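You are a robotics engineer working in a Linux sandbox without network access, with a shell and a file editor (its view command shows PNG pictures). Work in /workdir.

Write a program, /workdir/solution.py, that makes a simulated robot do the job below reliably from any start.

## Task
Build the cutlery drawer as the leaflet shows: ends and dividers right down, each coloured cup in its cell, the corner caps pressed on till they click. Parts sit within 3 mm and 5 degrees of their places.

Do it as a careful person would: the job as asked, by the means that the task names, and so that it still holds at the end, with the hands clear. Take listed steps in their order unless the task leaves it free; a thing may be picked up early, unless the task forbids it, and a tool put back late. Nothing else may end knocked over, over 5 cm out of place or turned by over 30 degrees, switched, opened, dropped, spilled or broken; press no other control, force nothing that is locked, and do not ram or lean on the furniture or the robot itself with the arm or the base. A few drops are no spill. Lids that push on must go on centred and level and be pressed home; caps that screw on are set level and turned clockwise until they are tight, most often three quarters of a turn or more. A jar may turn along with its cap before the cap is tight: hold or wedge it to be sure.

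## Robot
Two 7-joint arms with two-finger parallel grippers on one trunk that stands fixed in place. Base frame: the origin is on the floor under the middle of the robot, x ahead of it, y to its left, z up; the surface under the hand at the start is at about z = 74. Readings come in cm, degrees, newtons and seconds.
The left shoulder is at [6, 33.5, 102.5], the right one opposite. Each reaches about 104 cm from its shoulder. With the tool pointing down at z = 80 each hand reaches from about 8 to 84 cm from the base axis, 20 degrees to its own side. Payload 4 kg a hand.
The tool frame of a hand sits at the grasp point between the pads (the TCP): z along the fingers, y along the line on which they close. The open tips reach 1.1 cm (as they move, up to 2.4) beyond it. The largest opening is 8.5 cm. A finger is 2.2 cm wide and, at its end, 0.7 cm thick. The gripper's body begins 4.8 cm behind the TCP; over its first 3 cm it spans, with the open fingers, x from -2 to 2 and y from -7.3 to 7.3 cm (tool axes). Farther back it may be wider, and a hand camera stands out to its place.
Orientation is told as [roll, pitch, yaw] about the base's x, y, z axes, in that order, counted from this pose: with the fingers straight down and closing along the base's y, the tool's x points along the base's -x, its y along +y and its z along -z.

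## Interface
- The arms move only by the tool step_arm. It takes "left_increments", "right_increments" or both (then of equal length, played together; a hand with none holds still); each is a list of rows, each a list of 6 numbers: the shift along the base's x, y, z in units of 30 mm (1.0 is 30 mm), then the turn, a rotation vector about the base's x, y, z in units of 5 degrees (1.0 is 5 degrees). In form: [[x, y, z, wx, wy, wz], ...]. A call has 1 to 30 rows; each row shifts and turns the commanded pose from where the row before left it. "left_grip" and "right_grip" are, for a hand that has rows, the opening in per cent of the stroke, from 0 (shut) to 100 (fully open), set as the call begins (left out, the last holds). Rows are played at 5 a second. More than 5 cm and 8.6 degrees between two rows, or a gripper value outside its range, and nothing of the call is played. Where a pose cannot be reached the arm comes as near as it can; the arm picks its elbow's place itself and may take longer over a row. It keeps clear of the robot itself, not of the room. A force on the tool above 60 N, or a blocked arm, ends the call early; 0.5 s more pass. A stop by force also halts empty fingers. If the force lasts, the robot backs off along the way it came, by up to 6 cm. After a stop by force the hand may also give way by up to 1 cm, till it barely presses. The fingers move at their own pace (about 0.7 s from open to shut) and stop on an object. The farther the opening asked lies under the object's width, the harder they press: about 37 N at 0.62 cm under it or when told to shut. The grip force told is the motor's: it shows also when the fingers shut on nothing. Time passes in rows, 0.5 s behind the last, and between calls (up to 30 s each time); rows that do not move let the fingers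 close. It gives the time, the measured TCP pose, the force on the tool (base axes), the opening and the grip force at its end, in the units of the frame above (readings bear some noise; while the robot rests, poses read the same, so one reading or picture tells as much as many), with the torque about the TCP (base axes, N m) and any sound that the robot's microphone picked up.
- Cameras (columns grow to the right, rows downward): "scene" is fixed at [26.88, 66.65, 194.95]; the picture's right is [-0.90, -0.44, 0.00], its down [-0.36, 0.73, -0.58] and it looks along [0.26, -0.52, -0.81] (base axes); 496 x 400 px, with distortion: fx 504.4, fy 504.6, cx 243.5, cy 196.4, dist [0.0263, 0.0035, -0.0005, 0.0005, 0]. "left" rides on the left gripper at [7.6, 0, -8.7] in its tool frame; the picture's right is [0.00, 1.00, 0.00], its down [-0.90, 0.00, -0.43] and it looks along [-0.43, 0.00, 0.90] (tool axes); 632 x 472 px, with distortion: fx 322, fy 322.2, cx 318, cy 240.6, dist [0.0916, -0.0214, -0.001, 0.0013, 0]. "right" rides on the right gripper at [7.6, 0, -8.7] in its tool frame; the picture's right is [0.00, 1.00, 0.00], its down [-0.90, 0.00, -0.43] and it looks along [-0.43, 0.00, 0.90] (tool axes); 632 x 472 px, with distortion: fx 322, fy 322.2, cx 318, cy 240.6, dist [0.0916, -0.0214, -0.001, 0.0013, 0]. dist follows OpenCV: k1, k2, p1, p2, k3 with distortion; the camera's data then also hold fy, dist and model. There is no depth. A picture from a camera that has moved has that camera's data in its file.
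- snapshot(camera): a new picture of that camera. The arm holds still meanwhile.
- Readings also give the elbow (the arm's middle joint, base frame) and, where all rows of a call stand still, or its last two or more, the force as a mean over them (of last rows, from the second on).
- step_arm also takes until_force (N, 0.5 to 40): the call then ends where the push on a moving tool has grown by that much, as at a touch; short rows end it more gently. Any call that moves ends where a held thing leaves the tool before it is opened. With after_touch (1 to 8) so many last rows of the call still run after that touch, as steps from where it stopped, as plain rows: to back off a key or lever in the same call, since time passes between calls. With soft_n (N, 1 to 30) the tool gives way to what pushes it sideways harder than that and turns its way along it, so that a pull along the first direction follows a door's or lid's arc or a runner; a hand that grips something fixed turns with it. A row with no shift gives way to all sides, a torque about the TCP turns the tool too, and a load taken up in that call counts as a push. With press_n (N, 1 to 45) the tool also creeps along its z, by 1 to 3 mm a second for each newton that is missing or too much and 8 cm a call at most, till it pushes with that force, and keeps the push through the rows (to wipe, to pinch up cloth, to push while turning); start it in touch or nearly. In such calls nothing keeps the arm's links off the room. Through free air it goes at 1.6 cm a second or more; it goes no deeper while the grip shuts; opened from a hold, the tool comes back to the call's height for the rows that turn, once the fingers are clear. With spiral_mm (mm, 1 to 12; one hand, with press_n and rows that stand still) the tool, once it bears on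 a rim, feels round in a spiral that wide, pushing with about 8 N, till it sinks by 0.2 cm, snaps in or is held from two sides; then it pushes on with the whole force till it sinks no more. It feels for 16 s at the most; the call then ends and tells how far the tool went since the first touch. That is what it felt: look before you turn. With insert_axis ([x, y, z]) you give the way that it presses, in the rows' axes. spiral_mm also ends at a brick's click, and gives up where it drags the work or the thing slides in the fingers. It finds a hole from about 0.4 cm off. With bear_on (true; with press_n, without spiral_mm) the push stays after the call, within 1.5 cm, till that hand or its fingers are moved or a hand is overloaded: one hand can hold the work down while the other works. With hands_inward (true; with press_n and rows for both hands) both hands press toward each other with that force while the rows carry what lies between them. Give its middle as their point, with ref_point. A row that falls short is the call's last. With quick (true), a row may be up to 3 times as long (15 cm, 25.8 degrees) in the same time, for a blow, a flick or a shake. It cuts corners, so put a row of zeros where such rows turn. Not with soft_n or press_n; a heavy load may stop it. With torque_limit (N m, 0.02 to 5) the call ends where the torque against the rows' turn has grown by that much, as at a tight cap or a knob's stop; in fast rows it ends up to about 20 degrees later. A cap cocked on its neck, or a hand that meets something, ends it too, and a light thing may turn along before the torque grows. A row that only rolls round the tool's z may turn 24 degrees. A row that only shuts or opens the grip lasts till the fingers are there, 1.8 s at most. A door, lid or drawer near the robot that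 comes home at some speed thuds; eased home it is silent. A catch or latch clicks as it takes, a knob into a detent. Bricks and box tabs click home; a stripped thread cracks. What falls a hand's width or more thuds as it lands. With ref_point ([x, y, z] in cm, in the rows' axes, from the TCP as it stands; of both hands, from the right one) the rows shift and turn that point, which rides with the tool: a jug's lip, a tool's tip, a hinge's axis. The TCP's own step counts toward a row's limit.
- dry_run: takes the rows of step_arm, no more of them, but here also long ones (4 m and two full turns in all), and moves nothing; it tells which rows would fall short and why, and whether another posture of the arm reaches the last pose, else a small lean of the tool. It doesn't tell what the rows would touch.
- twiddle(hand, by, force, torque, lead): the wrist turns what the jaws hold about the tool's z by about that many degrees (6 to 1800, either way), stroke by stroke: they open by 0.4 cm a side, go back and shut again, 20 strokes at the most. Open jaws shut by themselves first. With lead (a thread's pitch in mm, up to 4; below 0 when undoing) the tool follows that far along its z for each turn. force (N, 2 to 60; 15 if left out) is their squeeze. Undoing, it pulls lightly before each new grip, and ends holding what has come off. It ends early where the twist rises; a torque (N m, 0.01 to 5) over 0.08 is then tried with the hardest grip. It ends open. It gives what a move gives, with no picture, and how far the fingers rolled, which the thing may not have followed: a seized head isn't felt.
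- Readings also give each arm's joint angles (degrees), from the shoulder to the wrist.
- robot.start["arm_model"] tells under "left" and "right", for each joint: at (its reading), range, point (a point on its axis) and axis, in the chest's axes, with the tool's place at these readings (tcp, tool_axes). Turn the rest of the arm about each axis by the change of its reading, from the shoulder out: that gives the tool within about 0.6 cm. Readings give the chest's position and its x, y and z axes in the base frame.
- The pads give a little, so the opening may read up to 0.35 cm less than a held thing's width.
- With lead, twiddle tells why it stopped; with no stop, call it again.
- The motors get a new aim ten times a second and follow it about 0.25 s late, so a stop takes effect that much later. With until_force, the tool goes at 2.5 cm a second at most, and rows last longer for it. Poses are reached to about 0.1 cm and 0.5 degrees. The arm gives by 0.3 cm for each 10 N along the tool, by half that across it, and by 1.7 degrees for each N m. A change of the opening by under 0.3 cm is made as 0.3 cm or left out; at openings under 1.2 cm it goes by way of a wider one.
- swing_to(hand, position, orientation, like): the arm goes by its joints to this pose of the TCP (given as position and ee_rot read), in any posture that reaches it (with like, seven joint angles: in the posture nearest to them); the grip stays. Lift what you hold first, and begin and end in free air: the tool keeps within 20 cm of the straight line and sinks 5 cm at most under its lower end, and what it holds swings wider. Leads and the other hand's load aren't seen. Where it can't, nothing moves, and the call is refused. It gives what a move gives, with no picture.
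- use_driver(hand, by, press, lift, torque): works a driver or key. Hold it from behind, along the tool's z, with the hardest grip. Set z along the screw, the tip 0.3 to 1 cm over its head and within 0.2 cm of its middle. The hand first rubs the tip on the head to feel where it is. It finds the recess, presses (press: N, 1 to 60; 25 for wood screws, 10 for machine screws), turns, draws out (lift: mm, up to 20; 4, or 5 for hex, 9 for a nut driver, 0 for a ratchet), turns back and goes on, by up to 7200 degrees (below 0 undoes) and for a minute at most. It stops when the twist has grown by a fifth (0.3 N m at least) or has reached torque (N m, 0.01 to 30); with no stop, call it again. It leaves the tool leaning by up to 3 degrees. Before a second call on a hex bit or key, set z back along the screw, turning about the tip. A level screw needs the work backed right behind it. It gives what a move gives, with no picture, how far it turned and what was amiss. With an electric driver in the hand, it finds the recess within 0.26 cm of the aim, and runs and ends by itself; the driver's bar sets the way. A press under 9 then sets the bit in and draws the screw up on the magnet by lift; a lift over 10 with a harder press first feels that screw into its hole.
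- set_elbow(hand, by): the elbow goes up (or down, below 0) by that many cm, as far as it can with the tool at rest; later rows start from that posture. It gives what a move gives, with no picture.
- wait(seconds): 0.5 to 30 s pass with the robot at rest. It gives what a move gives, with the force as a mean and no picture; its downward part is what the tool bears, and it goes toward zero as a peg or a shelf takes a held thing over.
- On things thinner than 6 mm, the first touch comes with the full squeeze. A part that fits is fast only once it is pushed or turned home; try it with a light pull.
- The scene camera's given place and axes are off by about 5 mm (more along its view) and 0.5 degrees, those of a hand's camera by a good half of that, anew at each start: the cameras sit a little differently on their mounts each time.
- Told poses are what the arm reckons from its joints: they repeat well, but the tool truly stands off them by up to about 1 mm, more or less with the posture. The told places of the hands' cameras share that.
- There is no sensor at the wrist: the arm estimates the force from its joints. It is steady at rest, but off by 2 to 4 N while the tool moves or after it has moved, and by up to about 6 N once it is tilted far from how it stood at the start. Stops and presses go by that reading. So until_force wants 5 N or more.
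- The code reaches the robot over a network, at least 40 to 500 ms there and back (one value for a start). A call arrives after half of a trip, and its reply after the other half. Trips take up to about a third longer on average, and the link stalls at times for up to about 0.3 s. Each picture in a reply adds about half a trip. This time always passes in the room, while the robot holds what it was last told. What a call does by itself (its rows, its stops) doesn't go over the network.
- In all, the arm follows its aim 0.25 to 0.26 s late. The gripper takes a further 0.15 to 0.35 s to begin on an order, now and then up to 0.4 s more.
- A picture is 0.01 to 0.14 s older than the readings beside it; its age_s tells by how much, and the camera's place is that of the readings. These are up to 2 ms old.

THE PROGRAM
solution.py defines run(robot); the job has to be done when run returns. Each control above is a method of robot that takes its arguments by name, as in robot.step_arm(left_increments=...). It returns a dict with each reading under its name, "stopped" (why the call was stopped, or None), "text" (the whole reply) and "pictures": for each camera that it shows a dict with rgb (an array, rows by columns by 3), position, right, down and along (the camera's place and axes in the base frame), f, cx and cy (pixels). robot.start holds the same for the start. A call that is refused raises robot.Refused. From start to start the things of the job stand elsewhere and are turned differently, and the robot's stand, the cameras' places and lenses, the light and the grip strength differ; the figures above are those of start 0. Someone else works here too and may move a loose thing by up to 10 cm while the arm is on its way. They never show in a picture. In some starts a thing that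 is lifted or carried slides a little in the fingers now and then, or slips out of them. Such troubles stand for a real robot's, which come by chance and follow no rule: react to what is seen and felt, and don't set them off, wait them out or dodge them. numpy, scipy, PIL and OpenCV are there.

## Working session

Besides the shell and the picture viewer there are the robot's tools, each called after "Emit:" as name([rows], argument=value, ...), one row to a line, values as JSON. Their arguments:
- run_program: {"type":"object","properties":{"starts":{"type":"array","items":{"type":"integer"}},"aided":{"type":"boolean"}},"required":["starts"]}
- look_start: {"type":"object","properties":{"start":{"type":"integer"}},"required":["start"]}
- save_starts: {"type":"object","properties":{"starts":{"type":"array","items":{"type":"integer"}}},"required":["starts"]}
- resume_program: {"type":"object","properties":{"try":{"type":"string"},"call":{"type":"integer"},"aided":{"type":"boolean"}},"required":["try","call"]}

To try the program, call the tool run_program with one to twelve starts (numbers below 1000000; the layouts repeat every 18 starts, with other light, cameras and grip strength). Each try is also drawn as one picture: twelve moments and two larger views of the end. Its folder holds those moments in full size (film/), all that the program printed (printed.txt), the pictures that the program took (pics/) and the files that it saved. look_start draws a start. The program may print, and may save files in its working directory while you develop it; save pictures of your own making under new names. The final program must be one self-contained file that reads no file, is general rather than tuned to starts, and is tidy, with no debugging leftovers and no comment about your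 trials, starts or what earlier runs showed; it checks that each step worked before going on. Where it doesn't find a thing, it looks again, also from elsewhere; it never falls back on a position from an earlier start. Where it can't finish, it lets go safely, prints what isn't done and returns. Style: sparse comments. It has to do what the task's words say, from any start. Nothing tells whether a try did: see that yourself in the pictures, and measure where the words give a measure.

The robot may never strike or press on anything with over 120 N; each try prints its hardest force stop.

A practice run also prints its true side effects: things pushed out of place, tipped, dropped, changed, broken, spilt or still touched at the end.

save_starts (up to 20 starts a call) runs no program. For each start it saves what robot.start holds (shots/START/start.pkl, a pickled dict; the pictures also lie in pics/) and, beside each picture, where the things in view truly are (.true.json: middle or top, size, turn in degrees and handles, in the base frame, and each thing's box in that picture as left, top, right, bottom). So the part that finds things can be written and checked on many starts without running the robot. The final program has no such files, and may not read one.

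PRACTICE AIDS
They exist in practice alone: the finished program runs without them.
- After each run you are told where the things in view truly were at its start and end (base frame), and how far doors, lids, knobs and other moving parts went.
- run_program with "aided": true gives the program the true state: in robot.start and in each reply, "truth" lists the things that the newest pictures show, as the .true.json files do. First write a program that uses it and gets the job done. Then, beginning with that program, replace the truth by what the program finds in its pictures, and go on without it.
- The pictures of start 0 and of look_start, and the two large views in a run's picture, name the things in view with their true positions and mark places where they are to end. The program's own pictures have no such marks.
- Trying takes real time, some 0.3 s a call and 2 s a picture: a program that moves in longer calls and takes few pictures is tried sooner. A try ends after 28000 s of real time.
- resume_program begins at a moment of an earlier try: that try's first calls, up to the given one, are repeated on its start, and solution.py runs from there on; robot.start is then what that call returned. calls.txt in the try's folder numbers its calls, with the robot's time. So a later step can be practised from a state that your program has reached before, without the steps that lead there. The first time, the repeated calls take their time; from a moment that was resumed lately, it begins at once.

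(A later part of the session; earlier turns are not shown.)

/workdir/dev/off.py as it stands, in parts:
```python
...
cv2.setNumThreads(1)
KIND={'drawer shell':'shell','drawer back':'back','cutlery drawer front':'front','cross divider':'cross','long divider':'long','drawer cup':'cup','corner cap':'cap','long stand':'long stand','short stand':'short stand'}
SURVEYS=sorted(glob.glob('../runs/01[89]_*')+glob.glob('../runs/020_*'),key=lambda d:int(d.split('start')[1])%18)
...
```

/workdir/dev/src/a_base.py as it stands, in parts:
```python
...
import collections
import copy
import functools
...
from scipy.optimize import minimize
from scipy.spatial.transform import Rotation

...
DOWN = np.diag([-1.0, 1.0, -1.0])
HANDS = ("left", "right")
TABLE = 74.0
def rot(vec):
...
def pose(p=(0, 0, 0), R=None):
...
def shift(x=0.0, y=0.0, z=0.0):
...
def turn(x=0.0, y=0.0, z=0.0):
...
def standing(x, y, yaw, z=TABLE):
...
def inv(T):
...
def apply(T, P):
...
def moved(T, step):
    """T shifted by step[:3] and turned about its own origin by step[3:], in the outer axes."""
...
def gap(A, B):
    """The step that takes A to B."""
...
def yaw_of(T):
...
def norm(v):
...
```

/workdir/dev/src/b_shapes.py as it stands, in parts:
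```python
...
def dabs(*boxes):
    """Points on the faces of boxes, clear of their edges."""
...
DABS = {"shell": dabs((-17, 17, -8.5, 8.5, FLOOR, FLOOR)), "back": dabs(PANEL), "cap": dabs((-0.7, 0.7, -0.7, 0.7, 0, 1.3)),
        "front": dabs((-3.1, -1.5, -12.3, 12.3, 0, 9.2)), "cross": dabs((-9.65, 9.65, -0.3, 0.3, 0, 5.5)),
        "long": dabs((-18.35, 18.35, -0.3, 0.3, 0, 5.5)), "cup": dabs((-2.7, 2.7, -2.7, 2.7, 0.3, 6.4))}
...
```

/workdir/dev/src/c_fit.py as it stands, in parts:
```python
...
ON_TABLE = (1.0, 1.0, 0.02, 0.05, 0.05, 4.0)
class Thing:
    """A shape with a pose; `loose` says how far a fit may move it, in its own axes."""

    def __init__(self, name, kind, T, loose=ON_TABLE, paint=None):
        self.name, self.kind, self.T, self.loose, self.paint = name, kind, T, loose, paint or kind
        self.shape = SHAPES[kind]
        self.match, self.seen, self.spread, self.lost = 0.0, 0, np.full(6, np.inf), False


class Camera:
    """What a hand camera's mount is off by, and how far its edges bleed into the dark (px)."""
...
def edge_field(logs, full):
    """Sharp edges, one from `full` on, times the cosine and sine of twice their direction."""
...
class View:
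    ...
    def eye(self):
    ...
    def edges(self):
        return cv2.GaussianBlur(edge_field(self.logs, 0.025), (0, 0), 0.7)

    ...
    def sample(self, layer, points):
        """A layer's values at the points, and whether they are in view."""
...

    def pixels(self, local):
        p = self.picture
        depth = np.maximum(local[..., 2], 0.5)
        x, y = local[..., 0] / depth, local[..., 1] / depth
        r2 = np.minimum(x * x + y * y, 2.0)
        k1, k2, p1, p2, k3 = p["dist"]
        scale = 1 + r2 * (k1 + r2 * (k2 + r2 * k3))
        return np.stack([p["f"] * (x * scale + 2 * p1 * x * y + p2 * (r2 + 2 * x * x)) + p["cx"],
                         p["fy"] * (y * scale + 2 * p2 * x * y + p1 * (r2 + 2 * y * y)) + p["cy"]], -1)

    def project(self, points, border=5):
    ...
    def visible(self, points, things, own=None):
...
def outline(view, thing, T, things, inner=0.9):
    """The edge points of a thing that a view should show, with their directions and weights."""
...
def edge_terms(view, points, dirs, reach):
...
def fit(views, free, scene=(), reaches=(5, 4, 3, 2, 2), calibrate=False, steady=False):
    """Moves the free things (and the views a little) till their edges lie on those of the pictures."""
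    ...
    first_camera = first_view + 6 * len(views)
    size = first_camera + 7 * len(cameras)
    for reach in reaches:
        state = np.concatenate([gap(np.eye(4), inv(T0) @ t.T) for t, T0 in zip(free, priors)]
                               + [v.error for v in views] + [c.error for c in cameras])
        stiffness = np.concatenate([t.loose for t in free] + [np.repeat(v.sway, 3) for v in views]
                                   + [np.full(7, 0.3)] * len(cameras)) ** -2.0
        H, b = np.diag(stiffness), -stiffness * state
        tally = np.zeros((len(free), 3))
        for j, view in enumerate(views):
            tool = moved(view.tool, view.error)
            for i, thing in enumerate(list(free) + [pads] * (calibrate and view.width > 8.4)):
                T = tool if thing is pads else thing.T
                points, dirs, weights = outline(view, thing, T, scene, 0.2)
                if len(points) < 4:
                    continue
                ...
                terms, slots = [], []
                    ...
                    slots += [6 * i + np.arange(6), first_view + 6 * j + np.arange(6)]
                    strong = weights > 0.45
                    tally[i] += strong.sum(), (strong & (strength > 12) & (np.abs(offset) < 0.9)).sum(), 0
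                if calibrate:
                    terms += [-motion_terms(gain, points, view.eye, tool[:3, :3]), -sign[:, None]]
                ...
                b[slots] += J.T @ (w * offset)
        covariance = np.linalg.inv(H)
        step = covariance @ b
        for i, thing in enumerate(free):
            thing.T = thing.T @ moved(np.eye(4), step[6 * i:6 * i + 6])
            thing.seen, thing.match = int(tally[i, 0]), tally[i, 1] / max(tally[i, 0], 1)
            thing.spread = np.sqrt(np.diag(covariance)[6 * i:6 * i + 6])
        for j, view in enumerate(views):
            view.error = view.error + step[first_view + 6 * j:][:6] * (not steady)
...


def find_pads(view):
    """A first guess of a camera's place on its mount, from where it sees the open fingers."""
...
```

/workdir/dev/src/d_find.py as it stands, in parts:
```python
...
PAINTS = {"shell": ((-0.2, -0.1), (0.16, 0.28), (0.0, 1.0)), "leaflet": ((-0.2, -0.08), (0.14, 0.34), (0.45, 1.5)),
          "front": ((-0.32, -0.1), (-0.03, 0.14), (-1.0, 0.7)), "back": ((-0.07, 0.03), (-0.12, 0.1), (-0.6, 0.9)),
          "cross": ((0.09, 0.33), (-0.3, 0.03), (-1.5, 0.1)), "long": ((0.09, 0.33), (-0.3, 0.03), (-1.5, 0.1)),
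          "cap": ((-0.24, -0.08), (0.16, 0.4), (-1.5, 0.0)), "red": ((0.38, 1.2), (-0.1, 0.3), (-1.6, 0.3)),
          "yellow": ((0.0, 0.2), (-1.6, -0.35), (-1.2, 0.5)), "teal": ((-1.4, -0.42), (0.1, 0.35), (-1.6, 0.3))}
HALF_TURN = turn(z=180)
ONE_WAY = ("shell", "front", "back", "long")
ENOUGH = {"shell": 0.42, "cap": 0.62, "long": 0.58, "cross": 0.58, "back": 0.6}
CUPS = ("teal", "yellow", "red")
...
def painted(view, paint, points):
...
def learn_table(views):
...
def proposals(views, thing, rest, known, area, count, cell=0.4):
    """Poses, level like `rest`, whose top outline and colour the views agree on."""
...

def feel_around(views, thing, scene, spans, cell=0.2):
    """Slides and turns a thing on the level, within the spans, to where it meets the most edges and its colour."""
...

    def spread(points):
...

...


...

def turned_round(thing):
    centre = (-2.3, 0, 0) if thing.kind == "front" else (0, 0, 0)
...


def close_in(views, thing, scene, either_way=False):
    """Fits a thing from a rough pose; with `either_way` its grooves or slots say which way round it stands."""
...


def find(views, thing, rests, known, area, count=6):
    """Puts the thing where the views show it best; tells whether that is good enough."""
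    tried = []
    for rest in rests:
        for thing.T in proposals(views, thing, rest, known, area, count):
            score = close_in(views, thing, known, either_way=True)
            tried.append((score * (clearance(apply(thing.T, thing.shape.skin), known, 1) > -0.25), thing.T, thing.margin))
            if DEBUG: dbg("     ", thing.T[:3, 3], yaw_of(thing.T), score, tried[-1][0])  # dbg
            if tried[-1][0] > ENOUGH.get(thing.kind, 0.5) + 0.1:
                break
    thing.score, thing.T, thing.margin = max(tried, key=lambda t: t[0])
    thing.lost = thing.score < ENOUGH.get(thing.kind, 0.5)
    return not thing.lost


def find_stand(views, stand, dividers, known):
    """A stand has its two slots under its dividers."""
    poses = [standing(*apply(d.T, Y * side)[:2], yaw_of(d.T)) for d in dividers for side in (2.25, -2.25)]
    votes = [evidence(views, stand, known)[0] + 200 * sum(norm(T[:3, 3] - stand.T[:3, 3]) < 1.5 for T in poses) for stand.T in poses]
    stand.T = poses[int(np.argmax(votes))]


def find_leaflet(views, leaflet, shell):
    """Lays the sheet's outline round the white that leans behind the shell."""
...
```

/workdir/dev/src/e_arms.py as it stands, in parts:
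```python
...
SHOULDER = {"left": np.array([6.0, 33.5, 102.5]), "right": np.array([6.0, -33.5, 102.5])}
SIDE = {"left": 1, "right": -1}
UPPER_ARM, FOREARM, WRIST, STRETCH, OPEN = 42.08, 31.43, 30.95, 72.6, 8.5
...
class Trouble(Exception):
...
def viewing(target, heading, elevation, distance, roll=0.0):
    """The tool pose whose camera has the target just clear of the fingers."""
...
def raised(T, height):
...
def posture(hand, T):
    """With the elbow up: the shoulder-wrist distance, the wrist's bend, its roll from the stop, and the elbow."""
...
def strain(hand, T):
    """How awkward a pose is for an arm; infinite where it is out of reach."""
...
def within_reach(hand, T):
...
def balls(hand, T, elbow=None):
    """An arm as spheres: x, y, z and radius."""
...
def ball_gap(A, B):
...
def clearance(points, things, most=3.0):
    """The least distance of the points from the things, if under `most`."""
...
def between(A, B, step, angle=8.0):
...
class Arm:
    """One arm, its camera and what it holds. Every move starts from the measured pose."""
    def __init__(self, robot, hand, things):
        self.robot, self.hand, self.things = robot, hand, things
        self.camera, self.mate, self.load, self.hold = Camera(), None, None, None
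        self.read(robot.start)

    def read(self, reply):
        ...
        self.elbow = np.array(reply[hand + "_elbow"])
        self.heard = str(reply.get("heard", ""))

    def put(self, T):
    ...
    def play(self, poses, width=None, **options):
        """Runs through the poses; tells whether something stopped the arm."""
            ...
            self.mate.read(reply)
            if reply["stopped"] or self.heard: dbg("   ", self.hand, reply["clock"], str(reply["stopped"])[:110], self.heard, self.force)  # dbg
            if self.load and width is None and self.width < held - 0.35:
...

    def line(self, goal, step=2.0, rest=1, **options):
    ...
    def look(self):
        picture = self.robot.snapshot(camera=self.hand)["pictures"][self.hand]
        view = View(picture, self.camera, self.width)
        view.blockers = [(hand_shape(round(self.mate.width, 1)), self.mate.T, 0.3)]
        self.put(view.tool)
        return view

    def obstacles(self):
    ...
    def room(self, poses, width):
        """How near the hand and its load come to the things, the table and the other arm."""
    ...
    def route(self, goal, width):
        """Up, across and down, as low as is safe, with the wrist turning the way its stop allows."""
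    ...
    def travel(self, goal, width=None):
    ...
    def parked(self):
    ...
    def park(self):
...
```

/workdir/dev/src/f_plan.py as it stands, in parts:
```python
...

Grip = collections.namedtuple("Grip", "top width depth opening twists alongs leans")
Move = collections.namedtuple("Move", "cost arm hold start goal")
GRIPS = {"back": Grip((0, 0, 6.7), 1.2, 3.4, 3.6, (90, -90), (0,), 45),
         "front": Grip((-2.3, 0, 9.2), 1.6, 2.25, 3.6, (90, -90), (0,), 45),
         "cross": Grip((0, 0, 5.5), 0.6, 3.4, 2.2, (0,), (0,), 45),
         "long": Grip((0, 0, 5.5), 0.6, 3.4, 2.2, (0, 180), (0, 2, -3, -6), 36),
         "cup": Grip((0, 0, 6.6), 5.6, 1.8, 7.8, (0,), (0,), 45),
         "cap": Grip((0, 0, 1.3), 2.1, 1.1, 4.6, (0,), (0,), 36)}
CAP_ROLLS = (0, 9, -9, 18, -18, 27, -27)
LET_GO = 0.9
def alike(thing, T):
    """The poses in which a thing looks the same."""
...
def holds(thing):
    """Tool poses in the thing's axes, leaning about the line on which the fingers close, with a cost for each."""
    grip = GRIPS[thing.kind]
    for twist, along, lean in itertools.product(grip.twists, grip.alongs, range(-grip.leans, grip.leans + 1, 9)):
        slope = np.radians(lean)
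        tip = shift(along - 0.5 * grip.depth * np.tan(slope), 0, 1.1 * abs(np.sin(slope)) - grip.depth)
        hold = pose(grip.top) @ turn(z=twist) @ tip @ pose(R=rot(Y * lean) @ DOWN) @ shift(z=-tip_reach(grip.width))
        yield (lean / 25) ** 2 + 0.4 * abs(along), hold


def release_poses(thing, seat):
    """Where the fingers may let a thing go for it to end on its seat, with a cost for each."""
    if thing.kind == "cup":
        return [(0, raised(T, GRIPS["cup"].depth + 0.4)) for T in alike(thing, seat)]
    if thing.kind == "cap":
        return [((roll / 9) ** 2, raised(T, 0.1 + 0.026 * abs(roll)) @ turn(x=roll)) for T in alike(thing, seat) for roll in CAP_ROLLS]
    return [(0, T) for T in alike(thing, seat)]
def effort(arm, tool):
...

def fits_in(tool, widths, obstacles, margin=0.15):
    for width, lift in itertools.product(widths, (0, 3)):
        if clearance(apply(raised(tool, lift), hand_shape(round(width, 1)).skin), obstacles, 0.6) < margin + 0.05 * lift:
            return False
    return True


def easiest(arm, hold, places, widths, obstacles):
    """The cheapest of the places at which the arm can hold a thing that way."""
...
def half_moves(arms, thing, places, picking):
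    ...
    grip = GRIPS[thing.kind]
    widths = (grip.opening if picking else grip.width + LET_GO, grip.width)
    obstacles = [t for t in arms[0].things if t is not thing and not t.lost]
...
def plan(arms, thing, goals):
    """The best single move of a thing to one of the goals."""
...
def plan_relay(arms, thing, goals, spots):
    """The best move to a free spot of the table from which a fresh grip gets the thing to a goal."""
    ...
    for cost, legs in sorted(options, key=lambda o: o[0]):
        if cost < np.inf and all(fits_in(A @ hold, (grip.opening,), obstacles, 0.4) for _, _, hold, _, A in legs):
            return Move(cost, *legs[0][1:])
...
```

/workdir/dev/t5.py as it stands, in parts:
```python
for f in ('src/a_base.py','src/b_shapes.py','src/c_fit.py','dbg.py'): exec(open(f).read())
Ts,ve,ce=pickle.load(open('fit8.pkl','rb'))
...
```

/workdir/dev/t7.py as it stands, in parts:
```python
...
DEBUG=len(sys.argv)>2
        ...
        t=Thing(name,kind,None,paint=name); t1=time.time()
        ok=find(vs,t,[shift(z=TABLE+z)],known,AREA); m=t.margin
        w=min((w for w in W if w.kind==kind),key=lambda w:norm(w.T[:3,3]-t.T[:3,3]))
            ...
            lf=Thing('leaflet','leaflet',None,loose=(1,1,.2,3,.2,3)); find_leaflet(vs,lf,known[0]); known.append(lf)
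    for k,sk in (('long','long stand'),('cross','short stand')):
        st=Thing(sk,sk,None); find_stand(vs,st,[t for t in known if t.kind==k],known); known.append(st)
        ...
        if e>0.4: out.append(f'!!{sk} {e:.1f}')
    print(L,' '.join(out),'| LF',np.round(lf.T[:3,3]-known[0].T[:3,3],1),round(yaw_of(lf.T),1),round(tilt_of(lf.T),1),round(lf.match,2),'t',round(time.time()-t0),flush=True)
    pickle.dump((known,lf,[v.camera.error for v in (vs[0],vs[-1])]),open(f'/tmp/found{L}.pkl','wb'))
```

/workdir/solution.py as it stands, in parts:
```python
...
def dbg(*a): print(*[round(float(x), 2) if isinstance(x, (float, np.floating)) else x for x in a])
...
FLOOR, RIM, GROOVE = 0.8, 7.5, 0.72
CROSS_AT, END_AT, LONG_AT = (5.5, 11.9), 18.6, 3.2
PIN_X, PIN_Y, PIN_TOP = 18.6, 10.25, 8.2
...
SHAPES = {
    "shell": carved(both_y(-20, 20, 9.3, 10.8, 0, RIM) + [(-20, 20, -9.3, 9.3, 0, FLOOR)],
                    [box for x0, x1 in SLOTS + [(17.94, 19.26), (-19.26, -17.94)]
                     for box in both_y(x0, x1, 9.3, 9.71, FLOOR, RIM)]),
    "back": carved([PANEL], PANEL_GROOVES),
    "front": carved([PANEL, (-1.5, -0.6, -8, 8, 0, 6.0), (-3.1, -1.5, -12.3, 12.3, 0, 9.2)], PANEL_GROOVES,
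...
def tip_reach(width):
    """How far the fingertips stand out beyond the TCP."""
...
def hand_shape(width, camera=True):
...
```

```bash
cd /workdir/dev; python3 - <<'E'
s=open('src/c_fit.py').read()
s=s.replace('''        self.match, self.seen, self.spread, self.lost = 0.0, 0, np.full(6, np.inf), False
''','''        self.lost, self.riders, self.seat = False, [], None

    @property
    def T(self):
        return self.place

    @T.setter
    def T(self, T):
        self.place = T
        for rider in self.riders:
            rider.T = T @ rider.seat
''')
s=s.replace('''        self.name, self.kind, self.T, self.loose, self.paint = name, kind, T, loose, paint or kind
        self.shape = SHAPES[kind]
        self.lost, self.riders, self.seat = False, [], None
''','''        self.name, self.kind, self.place, self.loose, self.paint = name, kind, T, loose, paint or kind
        self.shape, self.lost, self.riders, self.seat = SHAPES[kind], False, [], None
''')
s=s.replace('''"""A shape with a pose; `loose` says how far a fit may move it, in its own axes."""''','''"""A shape with a pose and riders that move with it; `loose` says how far a fit may move it, in its own axes."""''')
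s=s.replace('''        tally = np.zeros((len(free), 3))
''','')
s=s.replace('''                points, dirs, weights = outline(view, thing, T, scene, 0.2)
''','''                parts = [(thing, T)] + [(rider, rider.T) for rider in thing.riders if rider not in free]
                points, dirs, weights = map(np.concatenate, zip(*(outline(view, *part, scene, 0.2) for part in parts)))
''')
s=s.replace('''                    strong = weights > 0.45
                    tally[i] += strong.sum(), (strong & (strength > 12) & (np.abs(offset) < 0.9)).sum(), 0
''','')
s=s.replace('''        covariance = np.linalg.inv(H)
        step = covariance @ b
        for i, thing in enumerate(free):
            thing.T = thing.T @ moved(np.eye(4), step[6 * i:6 * i + 6])
            thing.seen, thing.match = int(tally[i, 0]), tally[i, 1] / max(tally[i, 0], 1)
            thing.spread = np.sqrt(np.diag(covariance)[6 * i:6 * i + 6])
''','''        step = np.linalg.solve(H, b)
        for i, thing in enumerate(free):
            thing.T = thing.T @ moved(np.eye(4), step[6 * i:6 * i + 6])
''')
s=s.replace("return cv2.GaussianBlur(edge_field(self.logs, 0.025), (0, 0), 0.7)","return edge_field(self.logs, 0.025)")
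open('src/c_fit.py','w').write(s)

s=open('src/d_find.py').read()
a=s.index('def feel_around'); b=s.index('def turned_round')
s=s[:a]+'''def feel_around(views, thing, scene, frame, spans, cell=0.2):
    """Slides and turns a thing, by up to the spans in the frame's axes, to where it meets the most edges and its colour."""
    radius = np.linalg.norm(thing.shape.corners[:, :2], axis=1).max()
    steps = np.repeat((cell, np.degrees(1.3 * cell / radius)), 3)
    tries = np.array(list(itertools.product(*(np.arange(-int(s / d), int(s / d) + 1) * d for s, d in zip(spans, steps)))))
    motions = frame @ np.array([moved(np.eye(4), t) for t in tries]) @ inv(frame)
    score = -0.01 * ((tries / steps) ** 2).sum(1)
    scene = [thing] + [t for t in scene if t is not thing]

    def spread(points):
        return points @ motions[:, :3, :3].transpose(0, 2, 1) + motions[:, None, :3, 3]

    for view in views:
        points, dirs, weights = outline(view, thing, thing.T, scene)
        spots = apply(thing.T, DABS[thing.kind])
        spots = spots[view.visible(spots, scene, thing)]
        if len(points) and len(spots):
            groups = [np.flatnonzero(np.abs(dirs @ thing.T[:3, :3]).argmax(1) == axis) for axis in range(3)]
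            some = np.concatenate([group[::len(group) // 45 + 1] for group in groups])
            points, dirs, weights = points[some], dirs[some], weights[some]
            along = view.project(points + 0.01 * dirs)[0] - view.project(points)[0]
            twice = 2 * np.arctan2(along[:, 1], along[:, 0])
            blur = 0.45 * cell * view.scale(points)
            field, inside = view.sample(cv2.GaussianBlur(view.edges, (0, 0), blur) * np.hypot(blur, 0.7), spread(points))
            score = score + ((field[..., 0] * np.cos(twice) + field[..., 1] * np.sin(twice)) * inside) @ weights
            score = score + 0.3 * weights.sum() * painted(view, thing.paint, spread(spots[::len(spots) // 30 + 1]))[0].mean(1)
    thing.T = motions[score.argmax()] @ thing.T


def evidence(views, thing, scene):
    """Edge points met less edge points missed, and a mark of up to one for edges and colour together."""
    scene = [thing] + [t for t in scene if t is not thing]
    met, expected, colours = 0.0, 0.0, []
    for view in views:
        points, dirs, weights = outline(view, thing, thing.T, scene)
        if len(points):
            slack = 0.85 + 0.05 * view.scale(points)
            _, offset, strength, _ = edge_terms(view, points, dirs, np.ceil(slack + 0.5))
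            met += (weights * np.clip((strength - 6) / 8, 0, 1) * (np.abs(offset) < slack)).sum()
            expected += weights.sum()
        if thing.kind in DABS:
            spots = apply(thing.T, DABS[thing.kind])
            spots = spots[view.visible(spots, scene, thing)]
            colours += list(painted(view, thing.paint, spots)[0]) if len(spots) else []
    return 2 * met - expected, met / (expected + 2) * min(1, np.mean(colours or [1.0]) / 0.55)


def track(views, thing, scene, frame=None, spans=None, also=()):
    """Fits a thing from where it was, from the best pose nearby and from those in `also`; gives its mark."""
    if frame is None:
        size = thing.shape.hi[:2]
        frame = standing(*thing.T[:2, 3], yaw_of(thing.T))
        spans = (*np.clip(size / 10, 0.8, 1.6), 0, 0, 0, 0 if thing.kind == "cap" else 35 / size.max())
    tried = []
    for k, thing.T in enumerate([thing.T, thing.T, *also]):
        if k:
            feel_around(views, thing, scene, frame, spans)
        fit(views, [thing], scene, (4, 3, 2), steady=True)
        votes, mark = evidence(views, thing, scene)
        tried.append((votes - 3 * (k > 0), mark, thing.T))
    _, mark, thing.T = max(tried, key=lambda t: t[0])
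    return mark


'''+s[b:]
a=s.index('def close_in'); b=s.index('def find_stand')
s=s[:a]+'''def find(views, thing, rests, known, area, count=6):
    """Puts the thing where the views show it best; tells whether that is good enough."""
    tried, enough = [(0.0, thing.T)], ENOUGH.get(thing.kind, 0.5)
    for rest in rests:
        for thing.T in proposals(views, thing, rest, known, area, count):
            seeing = sorted(views, key=lambda v: -len(outline(v, thing, thing.T, known)[0]))[:6]
            track(seeing, thing, known, also=[turned_round(thing)] * (thing.kind in ONE_WAY))
            free = clearance(apply(thing.T, thing.shape.skin), known, 1) > -0.25
            tried.append((evidence(views, thing, known)[1] * free, thing.T))
            if DEBUG: dbg("     ", thing.T[:3, 3], yaw_of(thing.T), tried[-1][0])  # dbg
            if tried[-1][0] > enough + 0.1:
                break
    mark, thing.T = max(tried, key=lambda t: t[0])
    thing.score = mark  # dbg
    thing.lost = mark < enough
    return not thing.lost


'''+s[b:]
s+='''

def read_plan(views, leaflet, scene):
    """The cups' colours in the leaflet's view from above, from its top cell down."""
    cells = [apply(leaflet.T, dabs((14.6, 15.3, 0, 0, z - 0.4, z + 0.4))) for z in (6.2, 4.55, 2.9)]
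    seeing = [v for v in views if all(len(v.visible(cell, scene, leaflet)) == len(cell) for cell in cells)]
    if not seeing:
        return None
    hues = [np.mean([v.sample(v.tones, cell)[0].mean(0) - v.camera.table_tone for v in seeing], 0)[:2] for cell in cells]
    return min(itertools.permutations(CUPS),
               key=lambda order: sum(norm(hue - np.mean(PAINTS[paint][:2], 1)) for hue, paint in zip(hues, order)))
'''
open('src/d_find.py','w').write(s)
s=open('src/c_fit.py').read()
s=s.replace('''    def pixels(self''','''    def scale(self, points):
        """Pixels to a centimetre at the points."""
        return self.picture["f"] / np.median(np.linalg.norm(points - self.eye[:3, 3], axis=1))

    def pixels(self''')
open('src/c_fit.py','w').write(s)

s=open('src/f_plan.py').read()
s=s.replace('''Grip = collections.namedtuple("Grip", "top width depth opening twists alongs leans")''','''Grip = collections.namedtuple("Grip", "top width depths opening twists alongs leans")''')
s=s.replace("1.2, 3.4,","1.2, (3.4,),").replace("1.6, 2.25,","1.6, (2.25,),").replace("0.6, 3.4,","0.6, (3.4,),").replace("5.6, 1.8,","5.6, (1.8,),").replace("2.1, 1.1,","2.1, (1.1, 0.75),")
s=s.replace("for twist, along, lean in itertools.product(grip.twists, grip.alongs, range(","for twist, along, depth, lean in itertools.product(grip.twists, grip.alongs, grip.depths, range(")
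s=s.replace("0.5 * grip.depth * np","0.5 * depth * np").replace("- grip.depth)","- depth)").replace("0.4 * abs(along), hold","0.4 * abs(along) + grip.depths[0] - depth, hold")
s=s.replace('GRIPS["cup"].depth + 0.4','GRIPS["cup"].depths[0] + 0.4').replace("0.1 + 0.026 * abs(roll)","0.1 + 0.017 * abs(roll)")
s=s.replace('''def fits_in(tool, widths, obstacles, margin=0.15):
    for width, lift in itertools.product(widths, (0, 3)):
        if clearance(apply(raised(tool, lift), hand_shape(round(width, 1)).skin), obstacles, 0.6) < margin + 0.05 * lift:
            return False
    return True
''','''def fits_in(tool, widths, obstacles, margin=0.1):
    """Whether the hand has room there and on its way down, at these openings."""
    return all(clearance(apply(raised(tool, lift), hand_shape(round(width, 1)).skin), obstacles, 0.8) >= margin + lift / 12
               for width, lift in widths)
''')
s=s.replace("widths = (grip.opening if picking else grip.width + LET_GO, grip.width)","wide = grip.opening if picking else grip.width + LET_GO\n    widths = ((wide, 0.25 * (not picking)), (grip.width, 0), (wide, 3))")
s=s.replace("fits_in(A @ hold, (grip.opening,), obstacles, 0.4)","fits_in(A @ hold, ((grip.opening, 0), (grip.opening, 3)), obstacles, 0.4)")
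open('src/f_plan.py','w').write(s)

s=open('src/e_arms.py').read()
s=s.replace('''        self.camera, self.mate, self.load, self.hold = Camera(), None, None, None
''','''        self.camera, self.mate, self.load, self.hold, self.heard = Camera(), None, None, None, ""
''')
s=s.replace('''self.heard = str(reply.get("heard", ""))''','''self.heard += str(reply.get("heard", ""))''')
s=s.replace('''if reply["stopped"] or self.heard: dbg("   ", self.hand, reply["clock"], str(reply["stopped"])[:110], self.heard, self.force)''','''if reply["stopped"] or "heard" in reply: dbg("   ", self.hand, reply["clock"], str(reply["stopped"]).replace("the force on the tool changed by as much as was asked; the commanded pose now lies on the row's line, as far along as the tool got", "force")[:170], reply.get("heard", ""), self.force, self.width)''')
s=s.replace('''        view = View(picture, self.camera, self.width)
        view.blockers = [(hand_shape(round(self.mate.width, 1)), self.mate.T, 0.3)]
        self.put(view.tool)
        return view
''','''        view = self.last_view = View(picture, self.camera, self.width)
        view.blockers = [(hand_shape(round(self.mate.width, 1)), self.mate.T, 0.3)]
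        self.put(view.tool)
        return view

    def imagine(self, T):
        view = copy.copy(self.last_view)
        view.tool, view.error, view.width = T, np.zeros(6), OPEN
        view.blockers = [(hand_shape(round(self.mate.width, 1)), self.mate.T, 0.3)]
        return view
''')
open('src/e_arms.py','w').write(s)
s=open('t7.py').read()
s=s.replace("m=t.margin","m=0").replace("round(lf.match,2)","read_plan(vs,lf,known)")
open('t7.py','w').write(s)
E
cat > src/g_job.py <<'E'
# ---------------------------------------------------------------- the job

AREA = ((18, 102), (-74, 66))
# target, heading, elevation and distance of the left hand's views; the right hand's are their mirror images
SURVEY = (((64, 12, 78), 15, 58, 44), ((54, 36, 76), 75, 66, 42), ((62, 30, 76), 180, 88, 43),
          ((42, 6, 75), -90, 80, 36), ((60, 12, 78), -90, 60, 44))
PARTS = [("front", "front")] + [(paint + " cup", paint) for paint in CUPS] + [("long divider", "long")] * 2 \
    + [("cross divider", "cross")] * 2 + [("back", "back")] + [("corner cap", "cap")] * 4
IN_HAND = (0.3, 0.3, 0.3, 2.0, 2.0, 2.0)
Step = collections.namedtuple("Step", "name paint seat")


def steps_of(cups):
    return ([Step("the back", "back", shift(END_AT, 0, FLOOR) @ HALF_TURN), Step("the front", "front", shift(-END_AT, 0, FLOOR))]
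            + [Step("a cross divider", "cross", shift(x, 0, FLOOR) @ turn(z=90)) for x in CROSS_AT[::-1]]
            + [Step("a long divider", "long", shift(0, y, FLOOR)) for y in (LONG_AT, -LONG_AT)]
            + [Step(f"the {paint} cup", paint, shift(15.1, y, FLOOR)) for paint, y in zip(cups, (6.4, 0, -6.4))]
            + [Step("a corner cap", "cap", shift(x, y, RIM)) for x in (PIN_X, -PIN_X) for y in (PIN_Y, -PIN_Y)])


def feet(thing):
    """The corners of the foot that goes into the seat."""
    if thing.kind == "cap":
        return np.zeros((1, 3))
    if thing.kind == "front":
        return np.array([(0, -9.65, 0), (0, 9.65, 0)])
    return thing.shape.corners[::2]


def offset_from(thing, T):
    """How far the foot is above that pose, at most and at least, and how far beside it."""
    miss = apply(thing.T, feet(thing)) - apply(T, feet(thing))
    return miss[:, 2].max(), miss[:, 2].min(), np.linalg.norm(miss[:, :2], axis=1).max()


class Builder:
    def __init__(self, robot):
        self.things = []
        self.arms = [Arm(robot, hand, self.things) for hand in HANDS]
        self.arms[0].mate, self.arms[1].mate = self.arms[::-1]
        self.shell, self.steps, self.spots = None, [], []

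    def scene(self):
        return [t for t in self.things if not t.lost]

    def sweep(self, nudge=(0, 0, 0), swing=0):
        """Pictures of the whole table."""
        views = []
        for arm in self.arms:
            side = SIDE[arm.hand]
            arm.mate.park()
            for target, heading, elevation, distance in SURVEY:
                with contextlib.suppress(Trouble):
                    arm.travel(viewing(np.add(target, nudge) * (1, side, 1), (heading + swing) * side, elevation, distance), OPEN)
                    views.append(arm.look())
        self.arms[1].park()
        return views

    def survey(self):
        self.shell = Thing("shell", "shell", None)
        leaflet = Thing("leaflet", "leaflet", None, (1, 1, 0.2, 3, 0.2, 3))
        parts = [Thing(name, "cup" if paint in CUPS else paint, None, paint=paint) for name, paint in PARTS]
        views, cups = [], None
        for nudge, swing in (((0, 0, 0), 0), ((-7, 6, 0), 25), ((4, -6, 0), -20)):
            views += self.sweep(nudge, swing)
            for view in views:
                if not view.camera.error.any():
                    find_pads(view)
                    fit([view], [], reaches=(3, 2), calibrate=True)
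            learn_table(views)
            if not self.things and find(views, self.shell, [shift(z=TABLE)], [], AREA):
                fit(views, [self.shell], reaches=(4, 3, 2), calibrate=True)
                find_leaflet(views, leaflet, self.shell)
                self.things += [self.shell, leaflet]
            for part in parts:
                rest = shift(z=TABLE + 0.5 * (part.kind in ("long", "cross")))
                if self.things and part not in self.things and find(views, part, [rest], self.things, AREA):
                    self.things.append(part)
            cups = self.things and read_plan(views, leaflet, self.things)
            if cups and all(part in self.things for part in parts):
                break
        if not cups:
            raise Trouble("the shell or the leaflet is not to be found")
        for kind, name in (("long", "long stand"), ("cross", "short stand")):
            dividers = [t for t in self.things if t.kind == kind]
            if dividers:
                self.things.append(Thing(name, name, None))
                find_stand(views, self.things[-1], dividers, self.things[:-1])
        fit(views, [t for t in self.things if t.kind in DABS], self.things, (3, 2, 2), calibrate=True)
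        for t in self.things: dbg("found", t.name, t.T[:3, 3], yaw_of(t.T), evidence(views, t, self.things)[1])  # dbg
        dbg("cams", cups, [a.camera.error for a in self.arms])  # dbg
        covered = Delaunay(np.vstack([apply(t.T, t.shape.corners)[:, :2] for t in self.things if t is not leaflet]))
        spots = np.array(list(itertools.product(np.arange(*AREA[0], 3.0), np.arange(*AREA[1], 3.0))))
        self.spots = spots[covered.find_simplex(spots) >= 0]
        self.things += [part for part in parts if part not in self.things]
        self.steps = steps_of(cups)

    def vantages(self, arm, points, facing=None):
        """Poses from which the arm's camera sees the points, the best first."""
        options = []
        for heading, elevation, distance in itertools.product(range(0, 360, 20), (34, 48, 64), (26, 34, 42)):
            T = viewing(points.mean(0), heading, elevation, distance)
            cost = strain(arm.hand, T) + distance / 10 + (elevation / 25 if facing is not None else -elevation / 50)
            if cost < np.inf:
                cost -= 0 if facing is None else 2.5 * abs(facing @ rot(Z * heading) @ X)
                options.append((cost - 8 * len(arm.imagine(T).visible(points, self.scene())) / len(points), T))
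        lower = balls(arm.mate.hand, raised(arm.mate.T, -9 * bool(arm.mate.load)))
        for _, T in sorted(options, key=lambda o: o[0]):
            if arm.room([T], OPEN) > 2.5 and ball_gap(balls(arm.hand, T), lower) > 3:
                yield T

    def watch(self, arm, points, facing=None):
        """Brings a camera to bear on the points, if it can get there."""
        for T in itertools.islice(self.vantages(arm, points, facing), 8):
            if arm.route(T, OPEN):
                with contextlib.suppress(Trouble):
                    arm.travel(T, OPEN)
                    return True
        return False

    def search(self, thing):
        """Looks for a lost thing round where it last was, and then all over the table."""
        views = []
        rests = [shift(z=TABLE)] + [shift(z=TABLE + 0.5)] * (thing.kind in ("long", "cross"))
        if thing.T is not None:
            centre = np.r_[thing.T[:2, 3], TABLE + 3]
            for arm in sorted(self.arms, key=lambda a: norm(SHOULDER[a.hand] - centre)):
                arm.mate.park()
                for heading in (0, 90, -90):
                    T = viewing(centre, heading, 68, 40)
                    if strain(arm.hand, T) < np.inf and arm.route(T, OPEN):
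                        arm.travel(T, OPEN)
                        views.append(arm.look())
                if len(views) > 1 and find(views, thing, rests, self.known(thing), (centre[:2, None] + (-32, 32))):
                    return
        if not find(views + self.sweep(), thing, rests, self.known(thing), AREA):
            raise Trouble(f"the {thing.name} is not to be found")

    def known(self, thing):
        return [t for t in self.scene() if t is not thing and t not in thing.riders]

    def confirm(self, views, thing):
        mark = track(views, thing, self.scene())
        dbg("   seen", thing.name, thing.T[:3, 3], yaw_of(thing.T), mark)  # dbg
        if mark < ENOUGH.get(thing.kind, 0.5) - 0.1:
            thing.lost = True
            raise Trouble(f"the {thing.name} is not where it was")

    def pick(self, move, thing):
        arm, grip = move.arm, GRIPS[thing.kind]
        thing.T = move.start
        arm.travel(raised(thing.T @ move.hold, 11), OPEN)
        self.confirm([arm.look()], thing)
        arm.play([arm.T] * 2 + between(arm.T, raised(thing.T @ move.hold, grip.depths[0] + 1.2), 1.5), grip.opening, until_force=8)
        self.confirm([arm.look()], thing)
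        grasp = thing.T @ move.hold
        above = raised(grasp, grip.depths[0] + 0.8)
        arm.play(between(arm.T, above, 0.5) + between(above, grasp, 0.45) + [grasp], until_force=7)
        if norm(gap(arm.T, grasp)[:3]) > 0.4:
            raise Trouble(f"the fingers do not get round the {thing.name}")
        arm.grip(grip.width - (0.45 if thing.kind == "cup" else 0.8))
        dbg("   gripped", arm.width, gap(arm.T, grasp))  # dbg
        if not -0.5 < arm.width - grip.width < 0.3:
            arm.grip(grip.opening)
            raise Trouble(f"the grip on the {thing.name} failed")
        arm.load, arm.hold = thing, move.hold
        arm.line(raised(arm.T, 3.5), 0.8)

    def measure(self, arm, watched, with_shell=True):
        """Finds the load in the fingers, and the shell, as the holding arm reckons."""
        thing, views = arm.load, [arm.look()] + ([arm.mate.look()] if watched else [])
        views[0].sway, views[-1].sway = (0.1, 0.1), (0.1, 0.1)
        views[0].sway = (0.005, 0.005)
        shell, scene = self.shell, self.scene()
        shell.T, shell.loose = standing(*shell.T[:2, 3], yaw_of(shell.T)), (1, 1, 0.1, 0.12, 0.12, 4)
        if with_shell:
            self.confirm(views, shell)
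        across = np.abs(arm.hold[:3, 1]) * (thing.kind != "cap")
        thing.loose = np.r_[0.3 - 0.22 * across, 0.6 + 1.6 * across] if across.any() else (0.2, 0.2, 0.1, 1.5, 1.5, 0.1)
        before = thing.T
        mark = track(views, thing, scene, arm.T @ shift(z=1), (1.0, 0, 1.0, 0, 8 * (thing.kind != "cap"), 0))
        fit(views, [thing] + [shell] * with_shell, scene, (3, 2, 2))
        dbg("   in hand", mark, gap(before, thing.T), views[-1].error)  # dbg
        thing.loose = ON_TABLE
        if mark < 0.35:
            thing.T = before
            raise Trouble(f"the {thing.name} is not to be seen in the fingers")
        arm.hold = inv(thing.T) @ arm.T

    def set_in(self, arm, goal):
        """Lowers the load to a pose in the shell's axes, stage by stage under both cameras."""
        thing = arm.load
        entry = PIN_TOP - goal[2, 3] if thing.kind == "cap" else RIM - goal[2, 3]
        stages = {"cap": (-0.25,), "cup": (entry - 2, 0)}.get(thing.kind, (entry - 0.9, 3.1, 1.6, -0.35))

        def aim(height):
            return raised(self.shell.T @ goal, height) @ arm.hold

        arm.travel(aim(entry + 2.2))
        points = thing.shape.corners + (thing.shape.corners - thing.shape.middle) * 0.08
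        points = np.r_[apply(thing.T, points), apply(raised(self.shell.T @ goal, entry + 0.5), feet(thing) * 1.1)]
        watched = self.watch(arm.mate, points, arm.T[:3, 1])
        stopped, tolerance = False, 0.11
        for _ in range(16):
            self.measure(arm, watched)
            high, low, aside = offset_from(thing, self.shell.T @ goal)
            dbg("   at", high, low, aside, gap(thing.T, self.shell.T @ goal))  # dbg
            if high < (0.35 if thing.kind in ("cup", "cap") else 0.14) and aside < 0.35:
                return
            outside = low > entry - 0.15
            if outside and not stopped and high < entry + 1.3 and aside < tolerance and high - low < 2 * tolerance:
                height = stages[0]
            elif outside:
                height, tolerance = entry + 0.8, tolerance + 0.025
            elif stopped or high - low > 0.5:
                height = high + 0.9
            else:
                height = next(h for h in stages if h < low - 0.6 or h == stages[-1])
            if strain(arm.hand, aim(height)) == np.inf and posture(arm.hand, aim(height))[0] > STRETCH + 0.7:
                raise Trouble(f"the place of the {thing.name} is out of reach")
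            if height > high - 0.2 or height > entry:
                arm.line(aim(height), 0.8, 2)
                stopped = False
            else:
                brink = aim(max(height + 0.9, 0.4) if height + 0.9 < low else low)
                stopped = arm.play(between(arm.T, brink, 0.45) + between(brink, aim(height), 0.15) + [aim(height)], until_force=8)
        raise Trouble(f"the {thing.name} does not go in")

    def let_go(self, arm):
        thing, arm.load = arm.load, None
        arm.grip(GRIPS[thing.kind].width + LET_GO)
        arm.play(between(arm.T, raised(arm.T, 4), 0.8) + between(raised(arm.T, 4), within_reach(arm.hand, raised(arm.T, 9)), 2))

    def put_down(self, arm, T):
        thing = arm.load
        arm.travel(raised(T, 3) @ arm.hold)
        with contextlib.suppress(Trouble):
            self.measure(arm, self.watch(arm.mate, apply(thing.T, thing.shape.corners * 1.08), arm.T[:3, 1]), False)
        arm.line(raised(T, 0.8) @ arm.hold, 0.45, until_force=8)
        arm.line(raised(T, -0.25) @ arm.hold, 0.15, until_force=6)
        self.let_go(arm)
        thing.T = T

    def inspect(self, views, thing, seat):
        """Finds a thing at its seat; tells how far above and beside it it is."""
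        shell, scene = self.shell, self.scene()
        for view in views:
            view.sway = (0.07, 0.07)
        thing.T, thing.loose = shell.T @ seat, IN_HAND[:5] + (0.1 if thing.kind == "cap" else 2.0,)
        self.confirm(views, shell)
        thing.T = shell.T @ seat
        mark = track(views, thing, scene, thing.T, (0.4, 0.4, 1.2, 0, 0, 0))
        fit(views, [shell, thing], scene, (3, 2, 2))
        high, _, aside = offset_from(thing, shell.T @ seat)
        thing.loose = ON_TABLE
        dbg("   inspect", thing.name, mark, high, aside, gap(shell.T @ seat, thing.T))  # dbg
        if mark < 0.35:
            thing.lost = True
            raise Trouble(f"the {thing.name} is not in its place")
        return high, aside

    def press(self, thing, spot, force):
        """Pushes straight down on a spot of a thing with the shut fingertips."""
        options = []
        for arm, twist, lean, heading in itertools.product(self.arms, range(0, 360, 30), (0, 12, 24, 36), (-30, 0, 30)):
            R = rot(rot(Z * heading) @ Y * -lean) @ rot(Z * (twist + yaw_of(self.shell.T))) @ DOWN
            tip = np.r_[np.clip(-R[2, :2] / 0.15, -1, 1) * (0.75, 0.6), tip_reach(0)]
            hold = pose(R=R) @ shift(*-tip)
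            options.append((effort(arm, pose(apply(thing.T, spot)) @ hold) + (lean / 15) ** 2 + 0.3 * arm.parked(), arm, hold))
        others = [t for t in self.scene() if t is not thing]
        for cost, arm, hold in sorted(options, key=lambda o: o[0]):
            if cost < np.inf and fits_in(pose(apply(thing.T, spot)) @ hold, ((0, 0), (0, 3)), others, 0.2):
                break
        else:
            raise Trouble(f"the {thing.name} cannot be pressed")
        arm.travel(pose(apply(thing.T, spot) + Z * 7) @ hold, 4.5)
        within = inv(self.shell.T) @ thing.T
        self.confirm([arm.look()], self.shell)
        thing.T = self.shell.T @ within
        touch = pose(apply(thing.T, spot)) @ hold
        arm.play([arm.T] * 3 + between(arm.T, raised(touch, 0.9), 1.0) + [raised(touch, 0.9)], 0)
        arm.heard = ""
        for limit in force:
            arm.play(between(arm.T, raised(touch, 0.5), 0.3) + between(raised(touch, 0.5), raised(touch, -2.2), 0.11), until_force=limit)
            dbg("   pressed", limit, gap(touch, arm.T)[:3], arm.force)  # dbg
            arm.line(raised(arm.T, 1.8), 0.6)
            if arm.heard:
                break
        arm.line(within_reach(arm.hand, raised(touch, 8)), width=OPEN / 2)
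        return arm

    def fetch(self, step):
        """Takes up a part for this step, by way of a fresh grip on the table if one grip cannot do."""
        for _ in range(3):
            loose = [t for t in self.things if t.paint == step.paint and t not in self.shell.riders]
            if all(t.lost for t in loose):
                self.search(loose[0])
            goals = release_poses(loose[0], self.shell.T @ step.seat)
            move, thing = min(((plan(self.arms, t, goals), t) for t in loose if not t.lost), key=lambda m: m[0].cost)
            relay = plan_relay(self.arms, thing, goals, self.spots) if move.cost > 6 else move
            dbg(" plan", step.name, move.cost, relay.cost, relay.arm and relay.arm.hand)  # dbg
            if relay.cost + 3 < move.cost:
                self.pick(relay, thing)
                self.put_down(relay.arm, relay.goal)
            elif move.cost < np.inf:
                goal = inv(self.shell.T) @ move.goal
                self.pick(move, thing)
                return move.arm, goal
            else:
                break
        raise Trouble(f"there is no way to bring {step.name} to its place")

    def install(self, step):
        if self.shell.lost:
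            self.search(self.shell)
        arm, goal = self.fetch(step)
        thing = arm.load
        seat = min(alike(thing, step.seat), key=lambda T: norm(gap(T, goal)[3:]))
        arm.heard = ""
        self.set_in(arm, goal)
        self.let_go(arm)
        clicked = "snap" in arm.heard
        high, aside = self.inspect([a.look() for a in self.arms if not a.parked()], thing, seat)
        arm.mate.park()
        if thing.kind == "cap" and not clicked:
            thing.T = self.shell.T @ raised(seat, 0.1)
            clicked = "snap" in self.press(thing, (0, 0, 1.3), (28, 40)).heard
            dbg("   clicked", clicked)  # dbg
        thing.seat = inv(self.shell.T) @ thing.T
        self.shell.riders.append(thing)

    def recover(self):
        """Frees the hands."""
        for arm in self.arms:
            if arm.load:
                arm.line(raised(arm.T, 9), 1.0)
                move = plan_down(arm, self.spots)
                self.put_down(arm, move)
            elif not arm.parked():
                arm.line(within_reach(arm.hand, raised(arm.T, max(0, TABLE + 16 - arm.T[2, 3]))))

    def build(self):
        self.survey()
        for step in self.steps:
            for _ in range(4):
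                try:
                    self.install(step)
                    break
                except Trouble as trouble:
                    print(f"{step.name}: {trouble}")
                    self.recover()
            else:
                return
        for arm in self.arms:
            arm.park()


def run(robot):
    Builder(robot).build()
E
cat >> src/f_plan.py <<'E'


def plan_down(arm, spots):
    """A free place on the table for what the arm holds."""
    thing, obstacles = arm.load, arm.obstacles()
    places = [standing(*spot, yaw_of(thing.T) + yaw) for spot in spots for yaw in range(0, 360, 30)]
    places = [(norm(gap(thing.T, T)) / 40, T) for T in places if clearance(apply(T, thing.shape.skin[::5]), obstacles, 2.0) > 1.5]
    return easiest(arm, arm.hold, places, ((GRIPS[thing.kind].opening, 0), (GRIPS[thing.kind].opening, 3)), obstacles)[1]
E
sed -i 's/^import copy/import contextlib\nimport copy/; s/^from scipy.spatial.transform/from scipy.spatial import Delaunay\nfrom scipy.spatial.transform/' src/a_base.py
cat > mk.sh <<'E'
#!/bin/sh
cd /workdir/dev; (cat src/a_base.py dbghead.py; for f in src/[b-z]_*.py; do echo; echo; cat $f; done; [ -n "$1" ] && cat $1) > ../solution.py; python3 -c "import ast;ast.parse(open('../solution.py').read())"
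E
./mk.sh; python3 t7.py [8,9]; python3 t12.py [9,11,0]
```

```text
8 she 0.88 fro 0.88 tea 0.80 yel 0.84 red 0.78 lon 0.87 lon 0.91 cro 0.80 cro 0.84 bac 0.93 cap 0.96 cap 0.97 cap 0.92 cap 0.93 | LF [15.1 -3.6  0.4] -89.6 29.4 ('teal', 'yellow', 'red') t 21
9 she 0.73 fro 0.91 tea 0.76 yel 0.73 red 0.75 lon 0.84 lon 0.79 cro 0.86 cro 0.76 bac 0.93 cap 0.94 cap 0.96 cap 0.97 cap 0.94 | LF [18.6 -2.   0.7] -91.2 29.8 ('teal', 'yellow', 'red') t 22
9 [72. -1.] 100 bac r2.3l27 fro INF>RELAY l0.8[48. 24.] cro r0.9 cro r0.6 lon l0.6 lon l3.1l27 tea l0.0 yel l0.1 red l0.5 cap l0.0 cap l0.6 cap r0.0 cap r9.5r27>RELAY r9.6[ 51. -42.] 19Traceback (most recent call last):
  File "/workdir/dev/t12.py", line 14, in <module>
    hull=Delaunay(np.vstack([apply(w.T,w.shape.corners)[:,:2] for w in W if w.kind!='leaflet']))
                                   ^^^
  File "<string>", line 297, in T
AttributeError: 'Thing' object has no attribute 'place'
```

Emit:
run_program(starts=[8])

```text
start 8: the program ran to its end; ended at 523 s after 276 calls; force stops 0; side effects: none; picture: runs/021_start8/film.png
truly, at the start (base frame, cm): drawer shell middle [57.1, -8.0, 78.1], turned -92.0 degrees; drawer back middle [54.9, -33.3, 77.3], turned -92.0 degrees; cutlery drawer front middle [56.1, 21.2, 78.6], turned -104.0 degrees; cross divider middle [58.4, -38.4, 77.2], turned -8.0 degrees; long divider middle [33.3, -5.5, 77.2], turned -92.0 degrees; cross divider middle [57.8, -42.9, 77.2], turned -8.0 degrees; long divider middle [37.8, -5.7, 77.2], turned -92.0 degrees; drawer cup middle [50.1, 44.7, 77.3], turned 117.0 degrees; drawer cup middle [61.6, 33.1, 77.3], turned -82.0 degrees; drawer cup middle [40.6, 33.9, 77.3], turned -116.0 degrees; corner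 cap middle [40.4, 23.8, 74.6], turned -152.0 degrees; corner cap middle [30.2, 19.7, 74.6], turned 170.0 degrees; corner cap middle [34.1, -34.6, 74.6], turned 43.0 degrees; corner cap middle [41.6, -43.6, 74.6], turned -22.0 degrees; long stand middle [35.6, -5.6, 75.0], turned -92.0 degrees; short stand middle [58.1, -40.7, 75.0], turned -8.0 degrees
truly, at the end (base frame, cm): drawer shell middle [61.1, -8.7, 78.1], turned -94.0 degrees; drawer back middle [59.7, -27.3, 78.1], turned 86.0 degrees; cutlery drawer front middle [62.7, 12.7, 79.4], turned -94.0 degrees; cross divider middle [60.2, -20.6, 77.5], turned -4.0 degrees; long divider middle [42.1, 1.1, 76.8], turned -91.0 degrees; cross divider middle [60.7, -14.2, 77.5], turned -4.0 degrees; long divider middle [64.3, -9.0, 77.5], turned -94.0 degrees; drawer cup middle [50.1, 44.7, 77.3], turned 117.0 degrees; drawer cup middle [61.6, 33.1, 77.3], turned -82.0 degrees; drawer cup middle [40.6, 33.9, 77.3], turned -116.0 degrees; corner cap middle [40.4, 23.8, 74.6], turned -152.0 degrees; corner cap middle [30.2, 19.7, 74.6], turned 170.0 degrees; corner cap middle [34.1, -34.6, 74.6], turned 43.0 degrees; corner cap middle [41.6, -43.6, 74.6], turned -22.0 degrees; long stand middle [35.6, -5.6, 75.0], turned -92.0 degrees; drawer leaflet middle [82.5, -11.8, 87.3], turned -91.0 degrees
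.84   16.6    -2.49 -119.05] 100.6 (37.50754309852974, np.float64(58.36847138482029), np.float64(281.5038911046371))
    short ['right hand out of reach, approached as far as the arm can: row 1 (row 1: joint 6 at its end (1 is at the shoulder); short by 1.8 cm and 0.0 degrees)'] [6.3, 31.8, -38.0, 38.6, 2.8, 118.0, -79.2]
    travel miss right [ -22.01    4.3   -15.91   16.46   -2.58 -119.1 ] 100.8 (37.50754309852974, np.float64(58.36847138482029), np.float64(281.5038911046371))
    short ['right hand out of reach, approached as far as the arm can: row 1 (row 1: joint 6 at its end (1 is at the shoulder); short by 1.8 cm and 0.0 degrees)'] [6.0, 31.2, -38.1, 39.1, 2.7, 117.6, -79.1]
    travel miss right [ -21.9     4.35  -16.11   16.9    -2.19 -119.01] 100.9 (37.50754309852974, np.float64(58.36847138482029), np.float64(281.5038911046371))
   in hand 0.96 [-0.02 -0.04 -0.07  0.29  0.15 -0.1 ] [ 0.01  0.   -0.03 -0.   -0.01 -0.01]
 plan a long divider 0.0 0.0 left
   seen long divider [42.    1.12 74.  ] -91.77 0.97
   seen long divider [42.    1.13 74.  ] -91.67 0.96
   gripped 0.6 [-0.03  0.01 -0.02 -0.1   0.1   0.03]
    short ['left hand out of reach, approached as far as the arm can: row 4 (row 4: the arm would meet the other arm; short by 2.2 cm and 0.0 degrees)'] [43.0, 44.4, 6.4, 75.8, -6.7, 58.7, 56.5]
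    travel miss left [ 4.06 -3.63  2.43  1.81  0.35 -0.34] 123.5 (65.38707655507176, np.float64(72.9740128378837), np.float64(128.92231452246122))
    short ['left hand out of reach, approached as far as the arm can: row 1 (row 1: the arm would meet the other arm; short by 3.0 cm and 1.0 degrees)'] [42.7, 44.5, 6.3, 75.0, -7.0, 59.6, 56.4]
    travel miss left [ 3.92 -3.48  2.12  2.1   0.05 -0.74] 123.6 (65.38707655507176, np.float64(72.9740128378837), np.float64(128.92231452246122))
    short ['left hand out of reach, approached as far as the arm can: row 1 (row 1: the arm would meet the other arm; short by 2.8 cm and 1.0 degrees)'] [42.7, 44.5, 6.3, 75.0, -7.0, 59.6, 56.4]
    travel miss left [ 3.92 -3.48  2.12  2.1   0.05 -0.74] 123.6 (65.38707655507176, np.float64(72.9740128378837), np.float64(128.92231452246122))
a long divider: the left hand does not get there
    short ['left hand out of reach, approached as far as the arm can: row 3 (row 3: the arm would meet the other arm; short by 0.9 cm and 0.0 degrees)'] [25.8, 47.6, -27.6, 71.6, 20.9, 65.4, 36.9]
   in hand 0.96 [-0.02 -0.12 -0.05  0.09  0.18 -0.11] [ 0.   -0.   -0.03 -0.01 -0.01  0.01]
```

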